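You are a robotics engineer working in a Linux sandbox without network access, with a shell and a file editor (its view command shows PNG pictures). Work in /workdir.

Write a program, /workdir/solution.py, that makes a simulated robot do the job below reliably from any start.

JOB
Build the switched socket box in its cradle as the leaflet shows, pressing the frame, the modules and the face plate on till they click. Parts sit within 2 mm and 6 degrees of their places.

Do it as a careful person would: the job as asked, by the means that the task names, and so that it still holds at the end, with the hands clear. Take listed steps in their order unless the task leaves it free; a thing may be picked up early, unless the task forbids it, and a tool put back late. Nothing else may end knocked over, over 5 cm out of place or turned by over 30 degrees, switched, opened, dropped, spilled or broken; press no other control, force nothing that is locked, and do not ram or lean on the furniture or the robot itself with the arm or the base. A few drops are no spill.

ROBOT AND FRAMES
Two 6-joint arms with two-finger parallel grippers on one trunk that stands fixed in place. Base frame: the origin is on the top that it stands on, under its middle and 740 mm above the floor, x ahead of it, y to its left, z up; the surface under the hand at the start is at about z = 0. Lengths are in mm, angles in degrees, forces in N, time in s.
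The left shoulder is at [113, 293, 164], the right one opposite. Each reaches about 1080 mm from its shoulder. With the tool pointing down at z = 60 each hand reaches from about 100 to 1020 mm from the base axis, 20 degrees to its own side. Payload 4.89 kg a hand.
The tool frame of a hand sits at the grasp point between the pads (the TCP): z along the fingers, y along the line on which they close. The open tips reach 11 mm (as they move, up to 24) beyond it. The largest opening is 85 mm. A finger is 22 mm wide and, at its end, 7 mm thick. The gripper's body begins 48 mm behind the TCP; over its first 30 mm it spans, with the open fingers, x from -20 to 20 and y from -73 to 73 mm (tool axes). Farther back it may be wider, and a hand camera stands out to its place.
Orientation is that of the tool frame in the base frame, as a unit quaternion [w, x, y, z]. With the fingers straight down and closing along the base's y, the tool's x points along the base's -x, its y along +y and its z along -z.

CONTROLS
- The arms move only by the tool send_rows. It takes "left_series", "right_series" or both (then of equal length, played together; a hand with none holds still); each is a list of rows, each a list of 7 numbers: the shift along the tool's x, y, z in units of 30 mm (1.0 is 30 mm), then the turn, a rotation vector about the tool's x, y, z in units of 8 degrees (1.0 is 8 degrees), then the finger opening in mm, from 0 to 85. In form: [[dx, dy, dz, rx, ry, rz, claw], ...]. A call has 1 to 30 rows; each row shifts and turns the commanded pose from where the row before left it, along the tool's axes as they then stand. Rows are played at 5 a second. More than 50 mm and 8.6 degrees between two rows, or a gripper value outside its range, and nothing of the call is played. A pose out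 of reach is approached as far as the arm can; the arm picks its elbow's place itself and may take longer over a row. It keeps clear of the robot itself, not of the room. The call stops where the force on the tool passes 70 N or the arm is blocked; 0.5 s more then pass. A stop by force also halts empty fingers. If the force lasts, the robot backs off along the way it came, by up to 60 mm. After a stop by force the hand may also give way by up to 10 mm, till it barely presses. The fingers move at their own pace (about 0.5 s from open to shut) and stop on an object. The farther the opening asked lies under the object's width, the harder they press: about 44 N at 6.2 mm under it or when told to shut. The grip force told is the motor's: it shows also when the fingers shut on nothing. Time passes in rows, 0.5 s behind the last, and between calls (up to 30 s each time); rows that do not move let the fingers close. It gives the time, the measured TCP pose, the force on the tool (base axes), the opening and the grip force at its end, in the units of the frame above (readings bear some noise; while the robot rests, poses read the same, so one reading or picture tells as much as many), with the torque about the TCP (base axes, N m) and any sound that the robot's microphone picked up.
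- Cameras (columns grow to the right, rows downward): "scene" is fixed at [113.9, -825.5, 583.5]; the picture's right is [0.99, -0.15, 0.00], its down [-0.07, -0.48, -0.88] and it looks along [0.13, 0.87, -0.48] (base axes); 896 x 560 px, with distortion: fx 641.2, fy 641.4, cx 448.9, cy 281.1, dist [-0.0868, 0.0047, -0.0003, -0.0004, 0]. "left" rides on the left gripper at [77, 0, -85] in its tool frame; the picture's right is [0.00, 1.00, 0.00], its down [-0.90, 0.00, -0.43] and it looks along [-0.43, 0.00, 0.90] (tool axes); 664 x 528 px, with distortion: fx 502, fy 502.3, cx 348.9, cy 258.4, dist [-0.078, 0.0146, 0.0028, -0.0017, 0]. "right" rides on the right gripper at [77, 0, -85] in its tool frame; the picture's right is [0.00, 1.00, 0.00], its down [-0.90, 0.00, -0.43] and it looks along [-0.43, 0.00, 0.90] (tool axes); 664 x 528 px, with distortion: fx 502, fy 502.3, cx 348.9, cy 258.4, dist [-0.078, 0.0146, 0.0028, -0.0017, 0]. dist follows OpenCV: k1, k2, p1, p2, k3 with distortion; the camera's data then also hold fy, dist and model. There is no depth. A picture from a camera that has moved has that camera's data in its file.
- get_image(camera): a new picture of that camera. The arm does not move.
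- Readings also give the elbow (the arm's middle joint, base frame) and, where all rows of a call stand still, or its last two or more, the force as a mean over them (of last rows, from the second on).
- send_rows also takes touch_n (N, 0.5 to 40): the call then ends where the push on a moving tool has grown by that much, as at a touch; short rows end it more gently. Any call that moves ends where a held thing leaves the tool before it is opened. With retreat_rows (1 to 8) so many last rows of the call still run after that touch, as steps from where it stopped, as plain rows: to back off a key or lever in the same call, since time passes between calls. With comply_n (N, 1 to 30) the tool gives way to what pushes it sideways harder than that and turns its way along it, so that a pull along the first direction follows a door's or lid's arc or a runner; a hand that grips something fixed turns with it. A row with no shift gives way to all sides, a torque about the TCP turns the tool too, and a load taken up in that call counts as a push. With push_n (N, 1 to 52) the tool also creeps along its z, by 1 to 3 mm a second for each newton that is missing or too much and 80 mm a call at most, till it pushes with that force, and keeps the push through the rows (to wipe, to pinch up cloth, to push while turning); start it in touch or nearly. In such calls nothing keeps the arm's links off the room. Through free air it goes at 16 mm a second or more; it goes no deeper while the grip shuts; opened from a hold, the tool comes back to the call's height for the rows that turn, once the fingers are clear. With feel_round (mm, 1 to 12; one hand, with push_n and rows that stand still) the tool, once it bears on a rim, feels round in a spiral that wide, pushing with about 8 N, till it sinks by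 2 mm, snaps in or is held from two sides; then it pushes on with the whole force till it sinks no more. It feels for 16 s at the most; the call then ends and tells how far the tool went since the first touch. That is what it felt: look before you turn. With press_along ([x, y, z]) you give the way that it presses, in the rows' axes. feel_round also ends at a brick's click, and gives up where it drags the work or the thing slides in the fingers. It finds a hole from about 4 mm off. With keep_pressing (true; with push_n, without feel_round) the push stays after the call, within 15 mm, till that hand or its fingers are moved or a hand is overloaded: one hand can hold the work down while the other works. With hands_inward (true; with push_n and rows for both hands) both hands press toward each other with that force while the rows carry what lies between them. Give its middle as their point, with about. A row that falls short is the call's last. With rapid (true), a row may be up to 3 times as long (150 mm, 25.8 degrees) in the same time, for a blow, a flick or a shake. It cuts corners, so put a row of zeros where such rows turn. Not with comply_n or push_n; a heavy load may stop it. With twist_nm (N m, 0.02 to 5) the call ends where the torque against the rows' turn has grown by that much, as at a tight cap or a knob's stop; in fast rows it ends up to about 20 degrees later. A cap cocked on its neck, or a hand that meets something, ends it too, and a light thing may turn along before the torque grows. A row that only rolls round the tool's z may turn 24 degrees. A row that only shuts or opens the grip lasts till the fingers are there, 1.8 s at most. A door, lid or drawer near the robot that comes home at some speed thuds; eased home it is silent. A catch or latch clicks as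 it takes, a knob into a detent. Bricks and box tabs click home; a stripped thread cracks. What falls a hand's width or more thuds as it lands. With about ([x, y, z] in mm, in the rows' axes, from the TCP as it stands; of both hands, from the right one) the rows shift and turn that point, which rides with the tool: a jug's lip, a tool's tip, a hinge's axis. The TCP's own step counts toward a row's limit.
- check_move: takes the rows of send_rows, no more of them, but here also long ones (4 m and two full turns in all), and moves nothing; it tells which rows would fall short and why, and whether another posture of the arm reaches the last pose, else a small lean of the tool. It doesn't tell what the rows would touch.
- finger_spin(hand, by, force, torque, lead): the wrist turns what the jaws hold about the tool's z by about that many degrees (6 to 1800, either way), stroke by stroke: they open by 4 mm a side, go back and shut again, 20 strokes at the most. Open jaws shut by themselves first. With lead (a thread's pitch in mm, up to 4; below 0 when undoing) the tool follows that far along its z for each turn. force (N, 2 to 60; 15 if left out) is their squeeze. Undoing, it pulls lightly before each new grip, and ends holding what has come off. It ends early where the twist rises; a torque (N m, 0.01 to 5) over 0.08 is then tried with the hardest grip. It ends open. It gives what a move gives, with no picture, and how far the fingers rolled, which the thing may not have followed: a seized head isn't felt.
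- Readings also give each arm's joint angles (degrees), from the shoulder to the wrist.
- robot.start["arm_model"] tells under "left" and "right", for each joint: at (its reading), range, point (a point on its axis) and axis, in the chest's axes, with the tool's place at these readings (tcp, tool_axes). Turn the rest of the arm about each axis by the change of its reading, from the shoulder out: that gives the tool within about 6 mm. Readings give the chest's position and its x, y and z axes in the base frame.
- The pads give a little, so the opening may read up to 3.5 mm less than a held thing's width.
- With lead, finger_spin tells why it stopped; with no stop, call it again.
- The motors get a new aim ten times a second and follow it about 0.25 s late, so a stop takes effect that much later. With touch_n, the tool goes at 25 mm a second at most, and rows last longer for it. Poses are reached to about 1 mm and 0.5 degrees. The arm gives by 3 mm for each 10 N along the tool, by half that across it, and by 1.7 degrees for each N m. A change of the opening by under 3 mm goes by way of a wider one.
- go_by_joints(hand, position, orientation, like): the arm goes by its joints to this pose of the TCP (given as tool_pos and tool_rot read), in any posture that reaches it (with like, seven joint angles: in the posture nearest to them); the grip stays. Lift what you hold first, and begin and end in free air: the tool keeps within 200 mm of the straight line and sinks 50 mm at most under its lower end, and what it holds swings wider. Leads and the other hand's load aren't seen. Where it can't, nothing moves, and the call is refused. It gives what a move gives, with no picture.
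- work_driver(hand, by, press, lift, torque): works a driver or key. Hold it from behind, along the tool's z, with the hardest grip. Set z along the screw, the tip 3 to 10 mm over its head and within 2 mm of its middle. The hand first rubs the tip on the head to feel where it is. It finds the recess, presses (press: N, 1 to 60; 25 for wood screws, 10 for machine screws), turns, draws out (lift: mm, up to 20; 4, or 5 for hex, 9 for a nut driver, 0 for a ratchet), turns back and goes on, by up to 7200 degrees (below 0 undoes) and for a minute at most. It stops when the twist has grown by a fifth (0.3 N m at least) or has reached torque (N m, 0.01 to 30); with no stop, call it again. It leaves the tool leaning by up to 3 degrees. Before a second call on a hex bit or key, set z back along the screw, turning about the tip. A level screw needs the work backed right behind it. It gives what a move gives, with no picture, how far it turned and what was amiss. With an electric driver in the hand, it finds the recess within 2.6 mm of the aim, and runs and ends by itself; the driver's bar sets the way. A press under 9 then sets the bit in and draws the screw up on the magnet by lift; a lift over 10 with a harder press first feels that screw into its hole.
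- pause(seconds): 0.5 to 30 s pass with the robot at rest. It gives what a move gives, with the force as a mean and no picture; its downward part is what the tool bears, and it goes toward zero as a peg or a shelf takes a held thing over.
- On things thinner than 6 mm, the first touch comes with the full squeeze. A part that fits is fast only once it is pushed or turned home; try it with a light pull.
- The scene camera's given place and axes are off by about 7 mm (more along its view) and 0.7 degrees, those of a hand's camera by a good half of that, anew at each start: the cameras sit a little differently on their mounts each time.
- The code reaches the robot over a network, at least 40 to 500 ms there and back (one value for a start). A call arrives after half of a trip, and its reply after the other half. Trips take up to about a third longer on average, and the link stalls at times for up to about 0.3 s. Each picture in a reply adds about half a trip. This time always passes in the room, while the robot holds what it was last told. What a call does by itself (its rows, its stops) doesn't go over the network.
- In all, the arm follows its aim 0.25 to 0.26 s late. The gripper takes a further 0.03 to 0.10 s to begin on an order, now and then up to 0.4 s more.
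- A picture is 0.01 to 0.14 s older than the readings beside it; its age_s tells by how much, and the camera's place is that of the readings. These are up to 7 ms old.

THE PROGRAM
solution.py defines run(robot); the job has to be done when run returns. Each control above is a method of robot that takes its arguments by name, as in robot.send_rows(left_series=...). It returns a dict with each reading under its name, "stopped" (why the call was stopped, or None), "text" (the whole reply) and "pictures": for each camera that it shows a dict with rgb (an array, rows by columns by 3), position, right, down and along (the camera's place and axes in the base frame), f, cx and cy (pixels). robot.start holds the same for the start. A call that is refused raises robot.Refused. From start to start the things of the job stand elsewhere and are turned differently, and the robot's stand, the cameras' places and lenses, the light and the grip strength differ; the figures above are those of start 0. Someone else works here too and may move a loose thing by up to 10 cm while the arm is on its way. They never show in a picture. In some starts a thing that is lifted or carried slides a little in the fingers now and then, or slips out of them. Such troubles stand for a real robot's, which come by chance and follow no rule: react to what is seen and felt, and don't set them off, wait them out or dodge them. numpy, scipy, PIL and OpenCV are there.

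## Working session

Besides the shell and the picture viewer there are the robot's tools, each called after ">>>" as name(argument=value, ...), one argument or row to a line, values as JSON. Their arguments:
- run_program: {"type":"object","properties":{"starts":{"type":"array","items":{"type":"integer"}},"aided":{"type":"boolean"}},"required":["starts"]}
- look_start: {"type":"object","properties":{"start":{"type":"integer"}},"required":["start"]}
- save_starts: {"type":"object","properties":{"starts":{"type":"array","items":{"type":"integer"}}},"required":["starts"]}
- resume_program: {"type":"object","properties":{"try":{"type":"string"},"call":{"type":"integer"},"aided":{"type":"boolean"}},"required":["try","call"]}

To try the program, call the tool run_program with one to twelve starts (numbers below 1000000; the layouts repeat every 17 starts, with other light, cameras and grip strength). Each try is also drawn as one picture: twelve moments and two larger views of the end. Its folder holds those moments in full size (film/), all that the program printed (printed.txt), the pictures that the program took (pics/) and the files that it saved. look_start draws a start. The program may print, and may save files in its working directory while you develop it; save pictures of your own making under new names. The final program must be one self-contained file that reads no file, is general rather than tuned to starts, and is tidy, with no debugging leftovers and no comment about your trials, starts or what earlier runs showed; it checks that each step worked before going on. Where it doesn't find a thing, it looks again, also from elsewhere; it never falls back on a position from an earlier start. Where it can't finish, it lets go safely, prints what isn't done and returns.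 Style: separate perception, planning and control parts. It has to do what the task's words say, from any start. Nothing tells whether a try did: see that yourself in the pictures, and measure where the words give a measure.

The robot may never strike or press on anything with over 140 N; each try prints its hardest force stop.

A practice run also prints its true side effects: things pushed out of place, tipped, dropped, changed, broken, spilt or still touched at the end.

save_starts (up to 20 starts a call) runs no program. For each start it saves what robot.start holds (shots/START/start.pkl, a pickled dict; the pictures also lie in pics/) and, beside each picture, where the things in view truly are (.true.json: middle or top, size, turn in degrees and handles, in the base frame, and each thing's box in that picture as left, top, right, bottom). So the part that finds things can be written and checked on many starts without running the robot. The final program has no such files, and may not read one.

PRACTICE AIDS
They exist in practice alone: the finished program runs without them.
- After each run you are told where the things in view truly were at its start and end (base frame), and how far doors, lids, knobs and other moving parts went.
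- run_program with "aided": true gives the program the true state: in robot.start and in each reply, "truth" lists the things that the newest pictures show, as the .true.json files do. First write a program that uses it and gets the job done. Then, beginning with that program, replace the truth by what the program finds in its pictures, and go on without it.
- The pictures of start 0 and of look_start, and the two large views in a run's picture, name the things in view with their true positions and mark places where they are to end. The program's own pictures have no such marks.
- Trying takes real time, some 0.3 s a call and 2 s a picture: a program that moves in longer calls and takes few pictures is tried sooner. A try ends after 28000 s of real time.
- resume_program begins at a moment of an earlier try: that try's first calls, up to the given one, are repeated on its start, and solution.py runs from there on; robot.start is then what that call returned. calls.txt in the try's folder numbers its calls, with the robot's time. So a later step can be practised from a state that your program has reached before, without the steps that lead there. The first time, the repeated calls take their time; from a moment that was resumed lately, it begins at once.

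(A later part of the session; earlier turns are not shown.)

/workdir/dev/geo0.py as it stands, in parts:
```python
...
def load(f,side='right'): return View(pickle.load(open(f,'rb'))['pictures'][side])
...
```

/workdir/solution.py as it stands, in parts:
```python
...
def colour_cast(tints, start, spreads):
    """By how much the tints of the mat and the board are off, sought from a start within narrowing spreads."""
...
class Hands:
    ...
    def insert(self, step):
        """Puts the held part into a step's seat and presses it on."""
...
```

View /tmp/a.png

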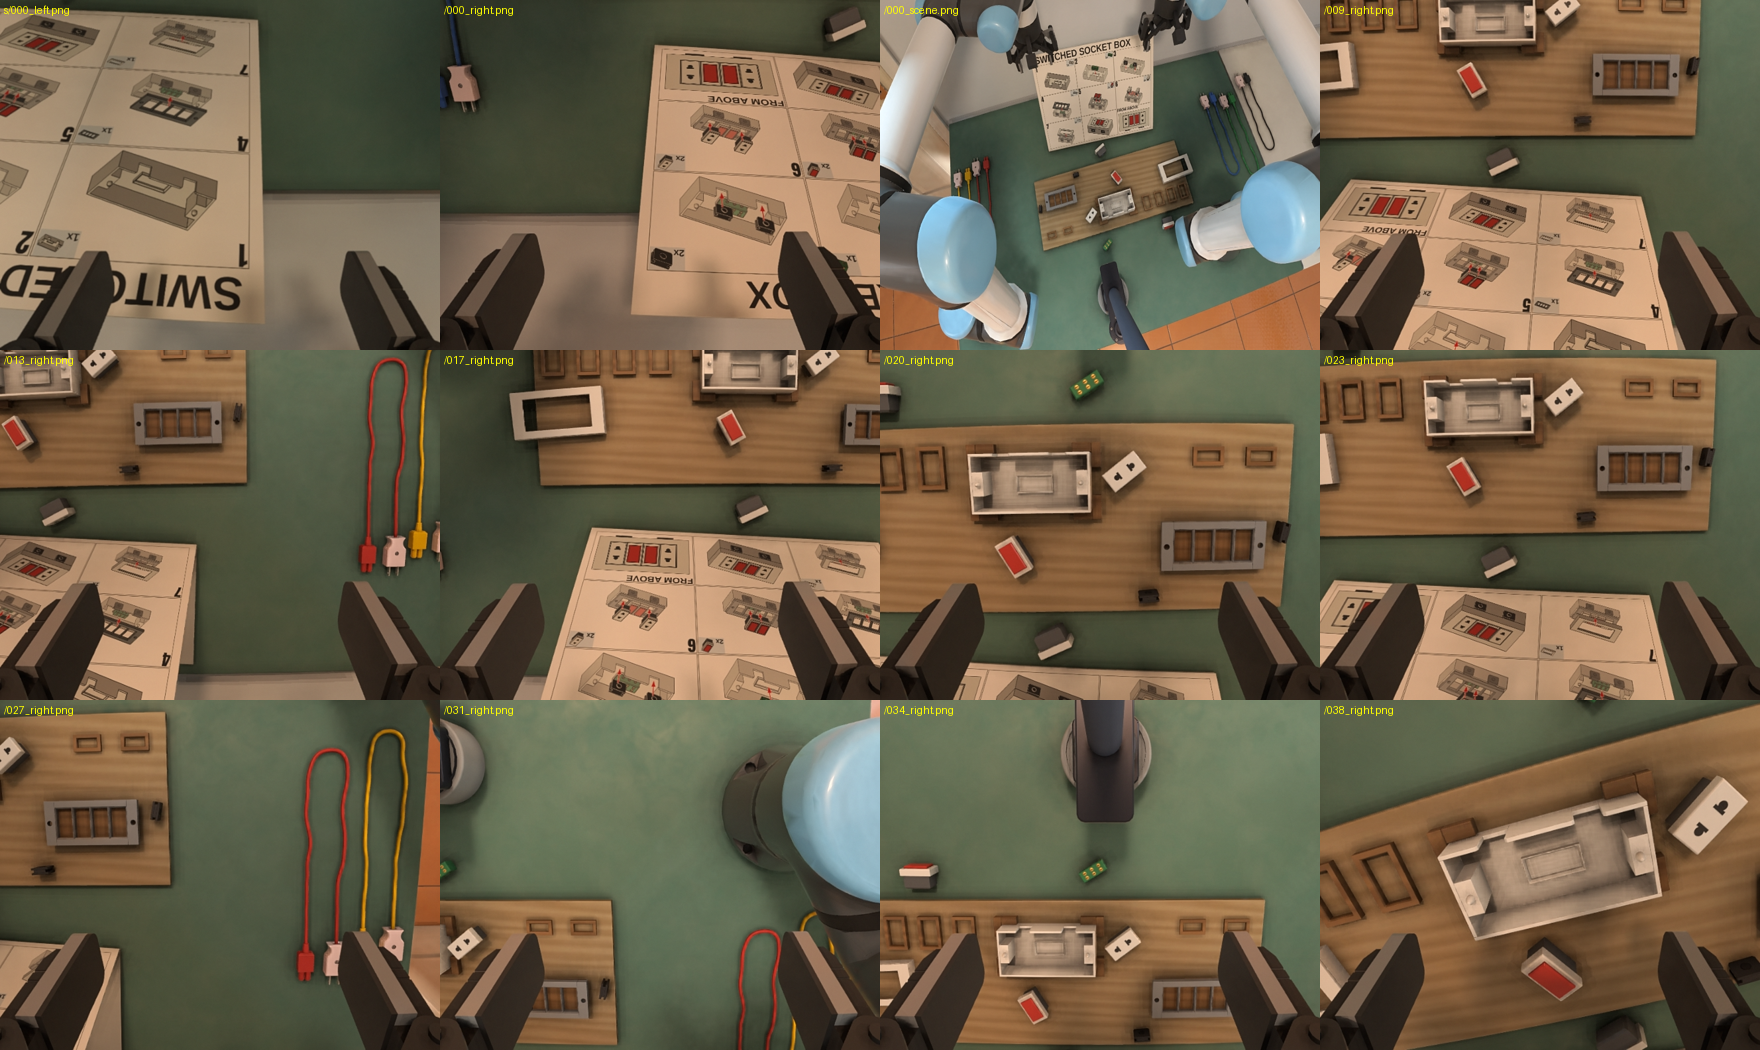

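```bash
cd /workdir; sed -n '/^# Perception: colours/,/^# Perception: what is known/p' solution.py
```

```text
# Perception: colours, and finding things by them
# ======================================================================================

# Per material, its looks in light, shade and glare: log brightness, log red/green, log blue/green, and their spreads.
TINTS = np.array([
    (MAT, 4.57, -0.21, -0.14, 0.16, 0.035, 0.025), (MAT, 4.10, -0.21, -0.16, 0.40, 0.045, 0.035),
    (MAT, 4.75, -0.13, -0.15, 0.14, 0.040, 0.025), (WOOD, 4.72, 0.17, -0.28, 0.18, 0.030, 0.035),
    (WOOD, 4.25, 0.19, -0.31, 0.40, 0.035, 0.045), (WOOD, 4.55, 0.00, -0.22, 0.25, 0.100, 0.035),
    (BROWN, 4.15, 0.28, -0.37, 0.45, 0.050, 0.060), (BROWN, 4.85, 0.24, -0.26, 0.20, 0.050, 0.050),
    (WHITE, 5.32, 0.03, -0.04, 0.17, 0.025, 0.025), (WHITE, 4.85, 0.04, -0.06, 0.30, 0.045, 0.040),
    (GREY, 4.80, 0.00, 0.00, 0.13, 0.022, 0.022), (GREY, 4.35, 0.02, -0.02, 0.30, 0.040, 0.040),
    (DARK, 3.85, 0.04, -0.03, 0.22, 0.040, 0.035), (DARK, 3.30, 0.04, -0.07, 0.42, 0.075, 0.065),
    (DARK, 4.35, 0.04, -0.04, 0.35, 0.050, 0.050),
    (RED, 4.25, 1.03, -0.17, 0.30, 0.120, 0.060), (RED, 4.90, 0.60, -0.14, 0.30, 0.170, 0.060),
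    (GREEN, 4.40, -0.58, -0.40, 0.22, 0.120, 0.045), (GREEN, 3.70, -0.63, -0.43, 0.35, 0.140, 0.060),
    (BRASS, 4.80, 0.21, -0.62, 0.30, 0.090, 0.130), (BRASS, 4.30, 0.25, -0.90, 0.30, 0.130, 0.150)], np.float32)
SHADE_BRIGHTNESS = (3.85, 4.15, 4.5, 4.7)     # white in the deep shade inside the shell


def tint_likelihood(tints, row):
    distance = np.square((tints - row[1:4]) / row[4:]) @ np.ones(3, np.float32)
    return np.square(1.0 / np.square(1.0 + distance / 6.0)) / row[4:].prod()


def colour_cast(tints, start, spreads):
    """By how much the tints of the mat and the board are off, sought from a start within narrowing spreads."""
    found = np.array(start, np.float32)
    for spread in spreads:
        offsets = tints[::8, ::8].reshape(-1, 1, 3) - TINTS[(0, 3), 1:4] - found
        weights = np.exp(-0.5 * np.square(offsets / (0.4, spread, spread)).sum(axis=2))
        found += (offsets * weights[..., None]).sum(axis=(0, 1)) / (weights.sum() + 20.0)
    return found


def material_fits(view):
    """For each material and pixel, how well the colour fits, from 0 to 1. The white balance keeps near the camera's usual one."""
    logs = np.log(view.rgb + 6.0)
    tints = np.dstack([logs.mean(axis=2), logs[..., 0] - logs[..., 1], logs[..., 2] - logs[..., 1]])
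    view.colour_casts.append(colour_cast(tints, np.zeros(3), (0.09, 0.07, 0.05, 0.04, 0.04)))
    tints -= colour_cast(tints, np.median(view.colour_casts, axis=0), (0.04, 0.04, 0.04))
    likelihoods = np.zeros((SHADE + 1, *tints.shape[:2]), np.float32)
    likelihoods[UNKNOWN] = 2.0
    for row in TINTS:
        likelihoods[int(row[0])] += tint_likelihood(tints, row)
    fits = np.sqrt(likelihoods / likelihoods.max(axis=0))
    fits[SHADE] = fits[[GREY, DARK]].max(axis=0) * np.interp(tints[..., 0], SHADE_BRIGHTNESS, (0.0, 1.0, 1.0, 0.0))
    return fits


def outline(view, points):
    """The pixel polygon of a convex solid, or None if it lies behind the camera."""
    local = apply(inverse(view.pose), points)
    if np.ptp(local, axis=0).max() > 70.0:
        shares = np.linspace(0.0, 1.0, 9)[:, None, None, None]
        local = (shares * local[:, None] + (1.0 - shares) * local).reshape(-1, 3)
    local = local[local[:, 2] > 10.0]
    return cv2.convexHull(view.pixels(local).round().astype(np.int32)) if len(local) > 2 else None


def paint(layers, view, shape, placed):
    """Marks for each material the pixels at which a shape may show it. What is white lies in shade under the frame."""
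    margin = 1.5 * view.focal[0] / max(np.linalg.norm(apply(placed, shape.middle) - view.origin), 130.0)
    for points, material in shape.solids:
        if material == GREY:
            frame = np.vstack([points for points, material in shape.solids if material == GREY])
            top = outline(view, apply(placed, frame[frame[:, 2] > frame[:, 2].max() - 0.5]))
            if top is not None:
                cv2.fillConvexPoly(layers[WHITE], top, 0)
        polygon = outline(view, apply(placed, points)) if material > BROWN else None
        for layer in () if polygon is None else (WHITE, SHADE) if material == WHITE else (material,):
            cv2.fillConvexPoly(layers[layer], polygon, 1)
            cv2.polylines(layers[layer], [polygon], True, 1, 1 if material == UNKNOWN else int(2 * margin) + 1)


class Evidence:
    """What each pixel of a view says for each material (up to 1) or for what is known to be there (down to -1)."""

    def __init__(self, view, scene):
        self.view, self.scene = view, list(scene)
        if view.fits is None:
            view.fits = material_fits(view)
        expected = np.zeros(view.fits.shape, np.uint8)
        expected[:BROWN + 1] = 1
        for shape, placed in self.scene + [view.fingers]:
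            paint(expected, view, shape, placed)
        self.hidden = expected[UNKNOWN] > 0
        expected[UNKNOWN] = 1
        self.odds = (view.fits - (view.fits * expected).max(axis=0)) * ~self.hidden
        self.odds[:, (0, -1)] = self.odds[:, :, (0, -1)] = 0.0
        self.unexplained = self.odds[WHITE:UNKNOWN].max(axis=0) > 0.35
        self.striking = self.odds[DARK:UNKNOWN].max(axis=0) > 0.35
        self.on_white = expected[SHADE] > 0

    def index(self, materials, pixels):
        """Where the odds of materials at pixels lie in the flattened array."""
        width, height = self.view.size
        columns = np.minimum(np.maximum(pixels[..., 0] + 0.5, 0.0), width - 1.0).astype(np.int32)
        rows = np.minimum(np.maximum(pixels[..., 1] + 0.5, 0.0), height - 1.0).astype(np.int32)
        return (materials * height + rows) * width + columns

    def at(self, materials, pixels):
        return self.odds.take(self.index(materials, pixels))


def poses_around(pivot, vectors):
    """The pivot's pose after each of many shifts and turns along its own axes."""
    moves = np.tile(np.eye(4), (len(vectors), 1, 1))
    moves[:, :3, :3], moves[:, :3, 3] = Rotation.from_rotvec(vectors[:, 3:], degrees=True).as_matrix(), vectors[:, :3]
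    return pivot @ moves


def fit_colours(evidences, shape, placed, sigmas, frame=None, rounds=7):
    """The pose, within about these sigmas along the given frame's axes, at which a shape covers its colours best."""
    random = np.random.default_rng(0)
    pivot = pose(None if frame is None else frame[:3, :3], apply(placed, shape.middle))
    points, areas, materials = shape.sample(600)
    points, areas = apply(placed, points), areas @ placed[:3, :3].T
    shown = []
    for evidence in evidences:
        sights = points - evidence.view.origin
        ranges, facing = np.linalg.norm(sights, axis=1), -(unit(sights) * unit(areas)).sum(axis=1)
        distances = cast([(shape, placed), *evidence.scene], evidence.view.origin, unit(sights))[0]
        shown.append(np.where(facing > 0.0, distances > ranges - 4.0, facing > -0.3))
    points, areas = apply(inverse(pivot), points), areas @ pivot[:3, :3]
    mean, spread = np.zeros(6), np.array(sigmas, float)
    for _ in range(rounds):
        vectors = mean + spread * random.standard_normal((100, 6))
        merits = np.zeros(len(vectors))
        for evidence, keep in zip(evidences, shown):
            to_camera = inverse(evidence.view.pose) @ poses_around(pivot, vectors)
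            turned = to_camera[:, :3, :3].transpose(0, 2, 1)
            local = points[keep] @ turned + to_camera[:, None, :3, 3]
            weights = np.maximum(-((areas[keep] @ turned) * local).sum(axis=2), 0.0) / np.maximum(local[..., 2], 50.0) ** 3
            merits += (weights * evidence.at(materials[keep], evidence.view.pixels(local))).sum(axis=1)
        merits -= 0.004 * np.abs(merits).max() * np.square(vectors / np.maximum(sigmas, 1e-6)).sum(axis=1)
        best = vectors[np.argsort(-merits)[:12]]
        mean, spread = best.mean(axis=0), 0.35 * spread + 0.75 * best.std(axis=0)
    return pivot @ twist(mean) @ inverse(pivot) @ placed


def agreement(evidence, shape, placed):
    """How well a posed shape explains the colours (up to 1; small brass marks count extra), and the share of it in view."""
    view = evidence.view
    corners = view.project(apply(placed, shape.corners))
    scale = view.focal[0] / np.linalg.norm(apply(placed, shape.middle) - view.origin)
    low, high = corners.min(axis=0) - 4.0 * scale, corners.max(axis=0) + 4.0 * scale
    stride = max(np.sqrt(np.prod(high - low) / 3000.0), 1.0)
    grid = np.dstack(np.meshgrid(np.arange(low[0], high[0], stride), np.arange(low[1], high[1], stride)))
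    pixels = grid.reshape(-1, 2)
    rays = view.rays(pixels)
    distances, materials = cast([(shape, placed)], view.origin, rays)[:2]
    columns, rows = np.clip(pixels + 0.5, 0, view.size - 1).astype(int).T
    covered, open_to_view = np.isfinite(distances), view.inside(pixels, 0.0) & ~evidence.hidden[rows, columns]
    shown = covered & open_to_view & (cast(evidence.scene, view.origin, rays)[0] > distances - 3.0)
    kernel = np.ones((2 * int(3.0 * scale / stride + 0.5) + 1,) * 2, np.uint8)
    around = cv2.dilate(covered.reshape(grid.shape[:2]).astype(np.uint8), kernel).ravel().astype(bool) & ~covered
    spill = (around & open_to_view & np.where(evidence.on_white, evidence.striking, evidence.unexplained)[rows, columns]).sum()
    odds = evidence.odds[:, rows[shown], columns[shown]]
    due = odds[materials[shown], np.arange(shown.sum())]
    support = due - 0.5 * (odds[np.unique(shape.materials)].max(axis=0) - due)
    weights = np.where((BRASS in shape.materials) & ((materials[shown] == BRASS) | (odds[BRASS] > 0.35)), 3.0, 1.0)
    return float((support @ weights - 0.5 * spill) / max(weights.sum(), 10)), float(shown.sum() / max(covered.sum(), 1))


def level_under(scene, points, ceiling=300.0):
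    """The height of the table, or of what is known to stand on it and ends below a ceiling, under points."""
    heights = np.zeros(len(points))
    for shape, placed in scene:
        above = apply(inverse(placed), np.c_[points[:, :2], np.full(len(points), ceiling)])
        heights = np.maximum(heights, ceiling - shape.cast(above, np.tile(-placed[2, :3], (len(points), 1)))[0])
    return heights


def support_level(scene, points, height):
    """The level on which a part rests whose middle is at about this height over these points."""
    return np.percentile(level_under(scene, points, max(height + 2.0, LOW_FIXTURES)), 80, method="lower")


def set_down(scene, shape, placed, origin):
    """The pose moved along the line of sight from an origin till the shape rests on the scene."""
    middle = apply(placed, shape.middle)
    footprint = middle + 0.75 * (apply(placed, shape.sample(100)[0]) - middle)
    rise = support_level(scene, footprint, middle[2]) - apply(placed, shape.corners)[:, 2].min()
    return shift(*(rise * (origin - middle) / (origin - middle)[2])) @ placed


def spot_before(view, scene, pixel):
    """The point on a pixel's line of sight that lies a little before the known scene."""
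    ray = view.rays([pixel])
    behind = min(cast(scene, view.origin, ray)[0][0], np.linalg.norm(view.on_level([pixel], 0.0) - view.origin))
    return view.origin + (behind - 10.0) * ray[0]


@dataclass(eq=False)
class Sighting:
    """A part as the pictures show it."""
    kind: Kind
    pose: np.ndarray
    colours: float
    edges: float
    share: float
    distance: float
    inspected: bool = False
    failures: int = 0

    @property
    def merit(self):
        """How well the pictures bear it out, with a little in favour of a part that stands upright. A long part can hardly hide."""
        return self.colours * (self.share if self.kind.long else 1.0) + self.edges + self.kind.upright_bonus * self.pose[2, 2]

    @property
    def borne_out(self):
        """Whether the edges fit, and do so the better the less the colours tell."""
        return self.edges > 0.4 and self.colours + self.edges > 0.5

    @property
    def clarity(self):
        return self.merit * min(self.share / 0.9, 1.0) + 0.3 * (self.distance < 280.0) + 0.3 * self.inspected

    @property
    def middle(self):
        return apply(self.pose, self.kind.shape.middle)

    @property
    def tilt(self):
        return angle_between(self.pose[:3, 2], UP)


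def blobs(evidence):
    """Patches of unexplained pixels that are big enough for a part, the biggest first: pixels and area in square mm."""
    view, found = evidence.view, []
    size = max(int(round(1.2 * view.focal[0] / view.origin[2])), 3)
    for mask in (evidence.unexplained, evidence.striking & evidence.on_white):
        mask = cv2.morphologyEx(mask.astype(np.uint8), cv2.MORPH_CLOSE, np.ones((2, 2), np.uint8))
        mask = cv2.morphologyEx(mask, cv2.MORPH_OPEN, np.ones((size, size), np.uint8))
        _, labels, stats, centres = cv2.connectedComponentsWithStats(cv2.dilate(mask, np.ones((size + 1, size + 1), np.uint8)))
        ranges = np.linalg.norm(view.on_level(centres, 15.0) - view.origin, axis=1)
        for label in np.flatnonzero(stats[:, 4] * (ranges / view.focal[0]) ** 2 > 70.0):
            pixels = np.argwhere((labels == label) & (mask > 0))[:, ::-1]
            if label and len(pixels):
                found.append((pixels, len(pixels) * (ranges[label] / view.focal[0]) ** 2))
    return sorted(found, key=lambda blob: -blob[1])


def levels_behind(evidence, pixels):
    """The heights on which a blob may lie: the one behind its middle, and the high ledges that it hides."""
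    view, scene = evidence.view, evidence.scene
    spot = spot_before(view, scene, (pixels.min(axis=0) + pixels.max(axis=0)) / 2)
    levels = [support_level(scene, spot + box(4.0, 4.0, 0.0), spot[2])]
    rays = view.rays(pixels[::len(pixels) // 300 + 1])
    distances, materials, faces = cast(scene, view.origin, rays)[:3]
    ledges = (faces[:, 2] > 0.9) & (materials != UNKNOWN) & np.isfinite(distances)
    for height in np.sort(view.origin[2] + distances[ledges] * rays[ledges, 2])[:-4]:
        if height > max(levels[-1], LOW_FIXTURES) + 8.0:
            levels.append(height)
    return levels


def guesses(evidence, pixels, area, shape, rests, level):
    """For each way of lying on a level, the rough pose at which a shape covers most of a blob, with the area covered."""
    view = evidence.view
    low, high = pixels.min(axis=0), pixels.max(axis=0)
    centre = (low + high) / 2
    sight = view.origin - view.on_level([centre], level + 10.0)[0]
    stride = int(max(3.5 * view.focal[0] / np.linalg.norm(sight), np.sqrt(np.prod(high - low + 1.0) / 200.0)))
    seeds = np.dstack(np.meshgrid(*[np.arange(-span, span + 1) for span in (high - low) // (2 * stride)])).reshape(-1, 2) * stride
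    points, areas, materials = shape.sample(260)
    for rest in rests:
        height = level + apply(rest, shape.middle)[2]
        spot = view.on_level([centre], height)[0]
        yaws = np.arange(0.0, 180.0 if abs(rest[2, 2]) > 0.99 else 360.0, 7.5 if shape.half[0] > 30.0 else 15.0)
        poses = poses_around(shift(*spot[:2], level), np.c_[np.zeros((len(yaws), 5)), yaws]) @ rest
        weights = np.maximum(unit(sight) @ poses[:, :3, :3] @ areas.T, 0.0)
        if weights.sum(axis=1).min() > 3.5 * area:
            continue
        indices = evidence.index(materials, view.project(points @ poses[:, :3, :3].transpose(0, 2, 1) + poses[:, None, :3, 3]))
        merits = np.array([evidence.odds.take(index[weight > 0.0] + (seeds @ (1, view.size[0]))[:, None], mode="clip")
                           @ weight[weight > 0.0] for index, weight in zip(indices, weights)])
        best, seed = np.unravel_index(merits.argmax(), merits.shape)
        if merits.max() > 0.15 * weights[best].sum():
            yield merits.max(), shift(*(view.on_level([centre + seeds[seed]], height)[0] - spot)) @ poses[best]


LYING_STILL = np.array([3.0, 3.0, 0.8, 0.4, 0.4, 10.0])
LYING_ASKEW = np.array([4.0, 4.0, 4.0, 12.0, 12.0, 10.0])
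LYING_ANYHOW = np.array([7.0, 7.0, 9.0, 28.0, 28.0, 20.0])
SHAKE = np.array([1.5, 1.5, 1.5, 15.0, 15.0, 15.0])


def sighted(evidences, kind, placed, edges):
    """The sighting of a part whose edges fit so well at a pose."""
    colours, shares = np.array([agreement(evidence, kind.shape, placed) for evidence in evidences]).T
    distance = np.linalg.norm(apply(placed, kind.shape.middle) - evidences[-1].view.origin)
    return Sighting(kind, placed, float(colours @ shares / max(shares.sum(), 0.4)), edges, float(shares.max()), distance)


def measure(evidences, kind, placed, sigmas):
    """A part's pose in some views, first by its colours and then by its edges, with how well both agree."""
    views, scene = [evidence.view for evidence in evidences], evidences[0].scene
    rough = fit_colours(evidences, kind.shape, placed, sigmas)
    close = np.linalg.norm(apply(rough, kind.shape.middle) - views[-1].origin) < 280.0
    reaches = (5.0, 3.0, 2.0, 1.5) if close else (3.0, 1.5)
    return sighted(evidences, kind, *fit_edges(views, kind.shape, rough, scene, placed, sigmas, reaches))


def identify(evidence, pixels, area, kinds):
    """The parts that a blob may be, the likeliest first. Each kind is given with the poses in which it may lean."""
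    sightings = [measure([evidence], kind, placed, LYING_ASKEW) for kind, leanings in kinds.items()
                 for _, placed in guesses(evidence, pixels, area, kind.shape, leanings, BOARD_THICKNESS)]
    for level in levels_behind(evidence, pixels):
        candidates = [(merit, kind, placed) for kind in kinds for merit, placed in guesses(evidence, pixels, area, kind.shape, kind.rests, level)]
        candidates.sort(key=lambda candidate: -candidate[0])
        for kind, placed in [(kind, placed) for merit, kind, placed in candidates[:5] if merit > 0.65 * candidates[0][0]]:
            if level > LOW_FIXTURES + 8.0:
                sightings.append(measure([evidence], kind, placed, LYING_ASKEW))
            else:
                sightings.append(measure([evidence], kind, set_down(evidence.scene, kind.shape, placed, evidence.view.origin), LYING_STILL))
    return sorted(sightings, key=lambda sighting: -sighting.merit)


def find_parts(view, scene, kinds, on_table):
    """All loose parts that a view shows in front of a known scene."""
    found, tried = [], []
    for _ in range(3):
        evidence = Evidence(view, scene + [(sighting.kind.shape, sighting.pose) for sighting in found])
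        evidence.scene, known = list(scene), len(found)
        for pixels, area in blobs(evidence):
            spot = view.on_level([pixels.mean(axis=0)], 15.0)[0]
            if area < 15000.0 and on_table(spot) and not any(np.linalg.norm(spot - other) < 5.0 for other in tried):
                tried.append(spot)
                found += [sighting for sighting in identify(evidence, pixels, area, kinds)[:1] if sighting.merit > 0.55]
        if len(found) == known:
            break
    return found


def scrutinise(evidences, rough, kinds, shaded):
    """The part that close views show at the place of a rough sighting, which may be shaded, however it lies; or None."""
    starts = [rough] if rough.kind.long else []
    for evidence in evidences:
        centre = evidence.view.project(rough.middle)
        near = [(np.linalg.norm(pixels[::7] - centre, axis=1).min(), pixels, area) for pixels, area in blobs(evidence)]
        nearest = min([70.0] + [distance for distance, _, _ in near])
        found = [start for distance, pixels, area in near if distance < nearest + 10.0 for start in identify(evidence, pixels, area, kinds)]
        starts += sorted((start for start in found if np.linalg.norm(start.middle - rough.middle) < 60.0), key=lambda start: -start.merit)[:3]
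    best = None
    for sigmas, handicap, good in ((LYING_STILL, 0.0, 0.0), (LYING_ASKEW, 0.09, np.inf), (LYING_ANYHOW, 0.12, 1.15)):
        if best is None or best[0] < good:
            for start in starts:
                sighting = measure(evidences, start.kind, start.pose, sigmas)
                if best is None or sighting.merit - handicap > best[0]:
                    best = (sighting.merit - handicap, sighting)
    if best is None:
        return None
    return right_way_round(evidences, turned_by_edges(evidences, best[1]) if shaded else best[1])


def turned_by_edges(evidences, sighting):
    """Tries all turns of a small part whose colours fit better than its edges, as those of a dark one do in deep shade."""
    kind, views = sighting.kind, [evidence.view for evidence in evidences]
    if kind.long or sighting.colours < 0.45 or sighting.edges > 0.6:
        return sighting

    def fitted(start):
        return fit_edges(views, kind.shape, start, evidences[0].scene, start, LYING_ASKEW, (9.0, 6.0, 4.0, 2.5, 1.5))

    middle = apply(fit_colours(evidences, kind.shape, sighting.pose, LYING_ANYHOW), kind.shape.middle)
    fits = [fitted(pose((turn("z", yaw) @ rest)[:3, :3], middle) @ shift(*-kind.shape.middle))
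            for rest in kind.rests for yaw in range(0, 180 if abs(rest[2, 2]) > 0.99 else 360, 20)]
    random = np.random.default_rng(0)
    for count in (12, 8, 6, 4):
        poses = [placed for placed, _ in sorted(fits, key=lambda fit: -fit[1])[:count]]
        shaken = [poses_around(placed @ shift(*kind.shape.middle), SHAKE * random.standard_normal((4, 6))) for placed in poses]
        fits = [fitted(start) for start in (*poses, *np.vstack(shaken) @ shift(*-kind.shape.middle))]
    best = max((sighted(evidences, kind, *fit) for fit in fits), key=lambda other: other.merit)
    return best if best.edges > 0.55 and best.merit > sighting.merit + 0.1 else sighting


def right_way_round(evidences, sighting):
    """Tells head from foot by the edges, if the part's colours do not show it."""
    if sighting.kind not in (ENTRY, FRAME):
        return sighting
    views, shape = [evidence.view for evidence in evidences], sighting.kind.shape
    starts = sighting.pose, sighting.pose @ shift(*shape.middle) @ turn("y", 180.0) @ shift(*-shape.middle)
    fits = [fit_edges(views, shape, start, evidences[0].scene, start, LYING_STILL, (2.0, 1.5)) for start in starts]
    placed, edges = max(fits, key=lambda fit: fit[1] + 0.015 * sighting.kind.long * fit[0][2, 2])
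    return replace(sighting, pose=placed, edges=edges)


def find_box(view, shape):
    """The pose of the shell, with what is in it, in a view, or None. It may be turned the wrong way round."""
    evidence, kind, sightings = Evidence(view, []), Kind("box", shape), []
    for pixels, area in blobs(evidence):
        if 4000.0 < area < 25000.0:
            for _, placed in guesses(evidence, pixels, area, shape, [np.eye(4)], BOARD_THICKNESS):
                sightings += [measure([evidence], kind, placed @ turn("z", flip), np.array([4.0, 4.0, 5.0, 0.4, 0.4, 5.0]))
                              for flip in (0.0, 180.0)]
    best = max(sightings, key=lambda sighting: sighting.clarity, default=None)
    return best.pose if best is not None and best.clarity > 1.3 else None


def survey_box(views, shape, candidates, scene, mount):
    """The camera's pose in the tool frame and the box's pose, from views all round it and its rough poses; None if they disagree."""
    sigmas = np.array([7.0, 7.0, 5.0, 0.5, 0.5, 1.5])
    evidences = [Evidence(view, scene) for view in views]
    fits = max(([fit_edges([evidence.view], shape, fit_colours([evidence], shape, rough, sigmas), scene, rough, sigmas,
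                           (10.0, 6.0, 4.0, 2.5, 1.5)) for evidence in evidences] for rough in candidates),
               key=lambda found: sum(edges for _, edges in found))
    clear = [(view, placed) for view, (placed, edges) in zip(views, fits) if edges > 0.4]
    if len(clear) < 3:
        return None
    mount, placed, edges = calibrate([view for view, _ in clear], shape, [placed for _, placed in clear], scene, mount)
    return (mount, placed) if edges > 0.4 else None


def board_turn(views, shell):
    """The board's pose in the shell's frame: the same or turned half round, whichever covers more wood."""
    def wood(turned):
        points = apply(shell @ turned, [(x, y, 0.0) for x in range(-270, 280, 20) for y in range(-50, 150, 10)])
        seen = [(view, pixels[view.inside(pixels)].astype(int)) for view in views for pixels in [view.project(points)]]
        return sum(view.fits[WOOD, pixels[:, 1], pixels[:, 0]].sum() for view, pixels in seen)

    return max((np.eye(4), turn("z", 180.0)), key=wood)


def paper_on(ground, view):
    """For points of the table, whether a view shows paper (1) or mat (-1) there, and whether it shows them at all."""
    shown = (~Evidence(view, []).hidden).astype(np.float32)
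    paper = (view.fits[[WHITE, GREY]].max(axis=0) - view.fits[MAT]) * shown
    pixels = view.project(ground).astype(np.float32)
    return [cv2.remap(layer, pixels[..., 0], pixels[..., 1], cv2.INTER_LINEAR) for layer in (paper, shown)]


def find_leaflet(*views):
    """The pose of the leaflet's foot, a long straight border with the mat before it and paper behind, or None."""
    cell = 3.0
    ground = np.dstack(np.meshgrid(np.arange(250.0, 750.0, cell), np.arange(-550.0, 550.0, cell), 0.0))
    paper, shown = sum((paper_on(ground, view) for view in views), np.zeros((2, *ground.shape[:2])))
    paper /= np.maximum(shown, 1.0)
    offsets = np.dstack(np.meshgrid(np.arange(-40, 41) * cell, np.arange(-85, 86) * cell, 0.0))
    best = (0.45, None)
    for yaw in np.arange(-24.0, 25.0, 1.5):
        x, y, _ = np.moveaxis(apply(turn("z", -yaw), offsets), -1, 0)
        sheet = (x > 0.0) & (x < 12.0) & (np.abs(y) < 210.0)
        mat = (np.abs(x) < 12.0) & (np.abs(y) < 245.0) & ~sheet
        merits = cv2.filter2D(paper, -1, (sheet * 1.0 - mat) / (sheet.sum() + mat.sum()), borderType=cv2.BORDER_CONSTANT)
        if merits.max() > best[0]:
            best = (merits.max(), shift(*ground[np.unravel_index(merits.argmax(), merits.shape)]) @ turn("z", yaw))
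    return best[1]


# ======================================================================================
# Perception: what is known about the bench
```

```bash
cd /workdir; cat > /tmp/w.py <<'E'
import sys; sys.dont_write_bytecode=True; sys.path.insert(0,'/workdir')
from solution import *
import glob
from PIL import Image
def T(f):
    logs=np.log(np.asarray(Image.open(f).convert('RGB'),np.float32)+6)
    return np.dstack([logs.mean(axis=2), logs[..., 0] - logs[..., 1], logs[..., 2] - logs[..., 1]])
np.set_printoptions(precision=3,suppress=True)
for f in sorted(glob.glob('runs/037_start1049/pics/*right.png'))[:14]:
    t=T(f); print(f[-14:],colour_cast(t,np.zeros(3),(0.09,0.07,0.05,0.04,0.04)),colour_cast(t,(0,.1,-.1),(0.05,0.04,0.04,.04)))
t=T('runs/037_start1049/pics/020_right.png')
for n,(x,y) in dict(mat=(450,60),wood=(350,320),white=(225,180),outlet=(362,172),grey=(440,280),paper=(200,510)).items(): print(n,t[y-2:y+3,x-2:x+3].mean((0,1)))
E
python3 /tmp/w.py; sed -n '/^class View/,/def pixels/p' solution.py; grep -n "colour_casts\|View(" solution.py; cd runs; python3 - <<'E'
from PIL import Image,ImageDraw
import glob,json,numpy as np
fs=[]
for f in sorted(glob.glob('037_start1048/pics/*t.png'),key=lambda f:int(f.split('/')[-1].split('_')[0])):
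    try:c=json.load(open(f[:-4]+'.json'))
    except: continue
    q=np.array([c['right'],c['down'],c['along']])@(np.array([236,14,50])-c['position'])
    n=int(f.split('/')[-1].split('_')[0])
    if n>215 and q[2]<300 and abs(q[0]/q[2])<.5 and abs(q[1]/q[2])<.45: fs.append(f)
print(len(fs)); fs=fs[:24]
im=Image.new('RGB',(332*6,264*4))
for i,f in enumerate(fs):
    p=Image.open(f).convert('RGB').resize((332,264)); ImageDraw.Draw(p).text((4,4),f[-14:],fill='yellow'); im.paste(p,(332*(i%6),264*(i//6)))
im.save('/tmp/a.png')
E
```

```text
/000_right.png [0.27  0.057 0.045] [-0.453  0.15  -0.149]
/009_right.png [0.322 0.057 0.038] [-0.16   0.149 -0.144]
/013_right.png [-0.035  0.095 -0.045] [-0.18   0.133 -0.126]
/017_right.png [0.334 0.056 0.042] [-0.275  0.154 -0.145]
/020_right.png [-0.081  0.138 -0.135] [-0.104  0.144 -0.14 ]
/023_right.png [0.252 0.057 0.036] [-0.147  0.149 -0.146]
/027_right.png [-0.156  0.125 -0.12 ] [-0.156  0.125 -0.12 ]
/031_right.png [ 0.053  0.106 -0.107] [ 0.053  0.106 -0.107]
/034_right.png [ 0.062  0.118 -0.12 ] [ 0.061  0.118 -0.12 ]
/038_right.png [0.079 0.014 0.087] [-0.192  0.145 -0.142]
/041_right.png [-0.242  0.041  0.053] [-0.079  0.155 -0.138]
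/045_right.png [-0.046  0.133 -0.111] [-0.124  0.145 -0.132]
/049_right.png [0.047 0.009 0.092] [-0.196  0.152 -0.146]
/052_right.png [0.006 0.016 0.079] [-0.203  0.138 -0.138]
mat [ 4.713 -0.048 -0.26 ]
wood [ 4.544  0.33  -0.438]
white [ 4.762  0.189 -0.198]
outlet [ 5.243  0.152 -0.157]
grey [ 4.681  0.147 -0.142]
paper [ 4.699  0.228 -0.261]
class View:
    """A picture from a hand's camera, with the place from which it was taken and the list of that camera's colour casts."""

    def __init__(self, picture, tool, mount, opening, colour_casts):
        self.rgb = cv2.GaussianBlur(picture["rgb"][..., :3].astype(np.float32), (0, 0), 0.7)
        self.size = np.array(self.rgb.shape[1::-1])
        self.focal = np.array([picture["f"], picture.get("fy", picture["f"])])
        self.centre = np.array([picture["cx"], picture["cy"]])
        self.distortion = np.array(picture.get("dist", np.zeros(5)), float)
        self.tool, self.pose = tool, tool @ mount
        self.fingers = (finger_shape(round(opening)), tool)
        self.colour_casts, self.fits = colour_casts, None

    @property
    def origin(self):
        return self.pose[:3, 3]

    def pixels(self, local):
409:    def __init__(self, picture, tool, mount, opening, colour_casts):
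417:        self.colour_casts, self.fits = colour_casts, None
604:    view.colour_casts.append(colour_cast(tints, np.zeros(3), (0.09, 0.07, 0.05, 0.04, 0.04)))
605:    tints -= colour_cast(tints, np.median(view.colour_casts, axis=0), (0.04, 0.04, 0.04))
1764:        self.heard_click, self.colour_casts = False, []
1835:        return View(self.robot.get_image(camera=self.side)["pictures"][self.side], self.tool, self.mount, self.opening, self.colour_casts)
228
```

View /tmp/a.png

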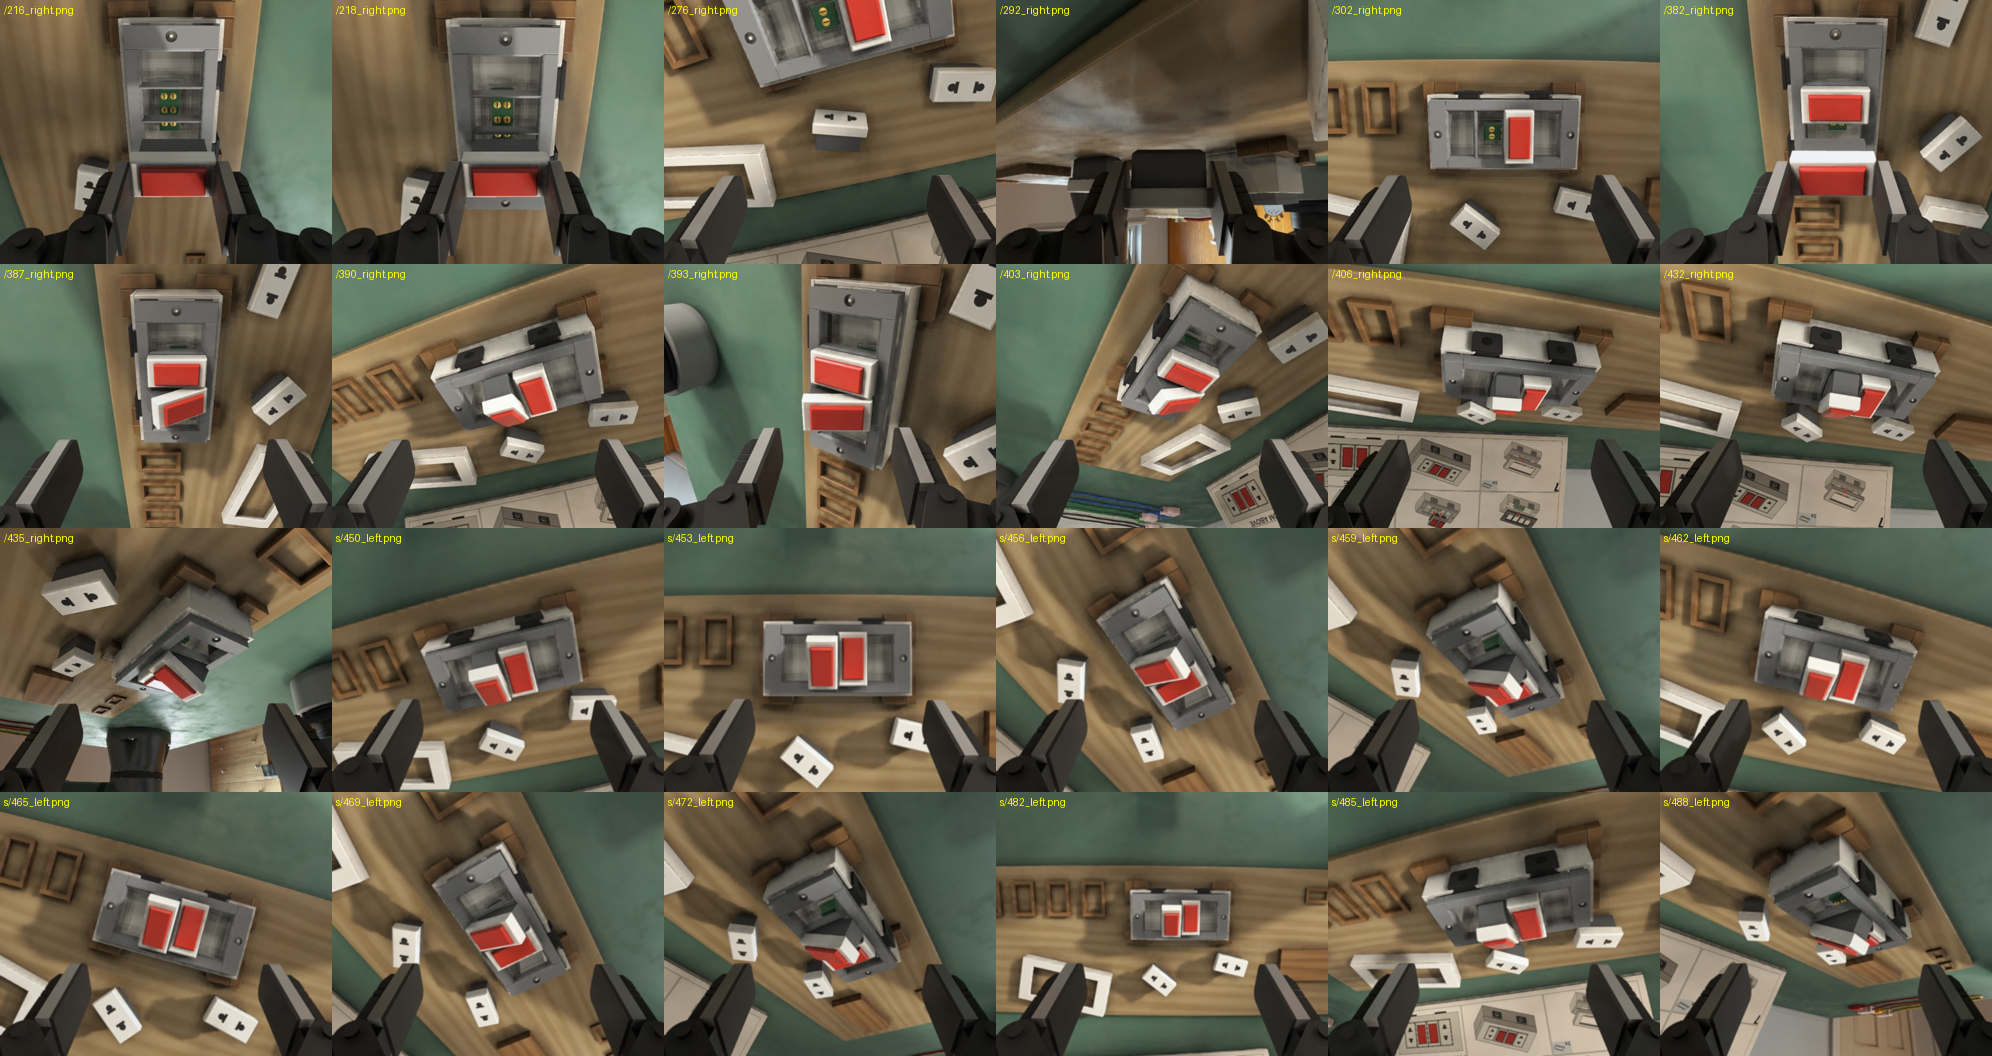

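```bash
cd /workdir; sed -n '/def insert(self/,/^# The job/p' solution.py; sed -n '/def come_free/,/^    def [a-z]/p' solution.py;  grep -n "lead_in\|^SWITCH\|^OVER_SEAT\|^NEAR_SEAT" solution.py
```

```text
    def insert(self, step):
        """Puts the held part into a step's seat and presses it on."""
        arm, kind = self.arm, self.hold.kind

        def entered():
            return self.clicked() or self.height_over_seat(step) < kind.entered

        if not self.approach(self.over_seat(step, 0.0), -UP, kind.lead_in + HOVER):
            raise Setback(f"there is no way to the box with the {kind.name}")
        self.bench.begun.add(step)
        self.watch_box()
        for attempt in range(4):
            self.line_up(step, kind.lead_in + 3.5)
            arm.lift(-kind.lead_in - 8.0, step=2.0, touch_n=5.0)
            if attempt and not entered():
                self.check_hold()
                arm.feel_for_opening()
            if entered():
                break
            self.check_hold()
            arm.lift(kind.lead_in + 3.5 - self.height_over_seat(step), step=4.0)
        else:
            raise Setback(f"the {kind.name} does not go into its place")
        if kind.snaps and self.grips():
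            arm.lift(-7.0 - self.height_over_seat(step), step=1.5, touch_n=16.0)
        self.let_go(RELEASE_GAP)

    def press(self, step):
        """Presses a part that lies in its place home with the finger tips; tells whether it went all the way."""
        arm, kind = self.arm, LEAFLET_STEPS[step][0]
        for goal in pressing_poses(self.space(), step, self.bench.seat(step), arm.tool):
            if self.approach(goal, -UP, kind.lead_in + 6.0, kind.press_opening):
                arm.settle(shift(z=kind.lead_in + 6.0) @ goal, 0.8, **GUARD)
                touched = not arm.go(shift(z=-12.0) @ goal, step=1.5, touch_n=26.0 if kind.snaps else 8.0)
                home = touched and abs(arm.tool[2, 3] - goal[2, 3]) < 1.2
                if arm.opening > kind.press_opening + 2.5:
                    arm.set_claw(arm.opening + RELEASE_GAP)
                self.rise()
                return home
        raise Setback(f"there is no way to press on the {kind.name}")

    def come_free(self):
        """Gets the hand empty and into free air, whatever went before; gives the spot over which a part was lost, if one was."""
        lost = None
        if self.hold is not None and not self.grips():
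            lost = self.spot_under_hold()
            self.bench.miss(self.hold.kind, lost)
            self.hold = None
        self.rise()
        if self.hold is not None:
            placed = self.watch_hold().tool @ self.hold.pose
            if not self.lay_down(self.hold.kind.nearest_rest(placed)):
                self.set_down()
        return lost

    def withdraw(self):
        """Sets down what may still be held and takes the hand away from the work."""
        if self.grips():
            self.set_down()
        self.hold = None
        self.rise()
        if not self.travel(drawn_in(self.arm.kinematics, shift(z=300.0 - self.arm.aim[2, 3]) @ self.arm.aim)):
            self.arm.lift(max(200.0 - self.arm.aim[2, 3], 0.0))


# ======================================================================================
# The job
    def come_free(self):
        """Gets the hand empty and into free air, whatever went before; gives the spot over which a part was lost, if one was."""
        lost = None
        if self.hold is not None and not self.grips():
            lost = self.spot_under_hold()
            self.bench.miss(self.hold.kind, lost)
            self.hold = None
        self.rise()
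        if self.hold is not None:
            placed = self.watch_hold().tool @ self.hold.pose
            if not self.lay_down(self.hold.kind.nearest_rest(placed)):
                self.set_down()
        return lost

    def withdraw(self):
296:    lead_in: float = 0.0            # the height over its seat at which the part meets the box
356:SWITCH = Kind("switch", module_shape(ROCKER), MODULE_CAP, 6.8, 18.0, 13.5, 14.0, True)
1028:NEAR_SEAT = np.array([1.5, 1.5, 2.0, 3.0, 3.0, 3.0])
1029:OVER_SEAT = np.array([2.0, 2.0, 3.5, 7.0, 7.0, 4.0])
1201:            higher = measure(evidences, kind, shift(z=share * kind.lead_in) @ seat, OVER_SEAT)
1366:        blocks.append(Block(bench.seat(step) @ shift(*kind.shape.middle), kind.shape.half + kind.lead_in * UP))
2071:        if not self.approach(self.over_seat(step, 0.0), -UP, kind.lead_in + HOVER):
2076:            self.line_up(step, kind.lead_in + 3.5)
2077:            arm.lift(-kind.lead_in - 8.0, step=2.0, touch_n=5.0)
2084:            arm.lift(kind.lead_in + 3.5 - self.height_over_seat(step), step=4.0)
2095:            if self.approach(goal, -UP, kind.lead_in + 6.0, kind.press_opening):
2096:                arm.settle(shift(z=kind.lead_in + 6.0) @ goal, 0.8, **GUARD)
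```

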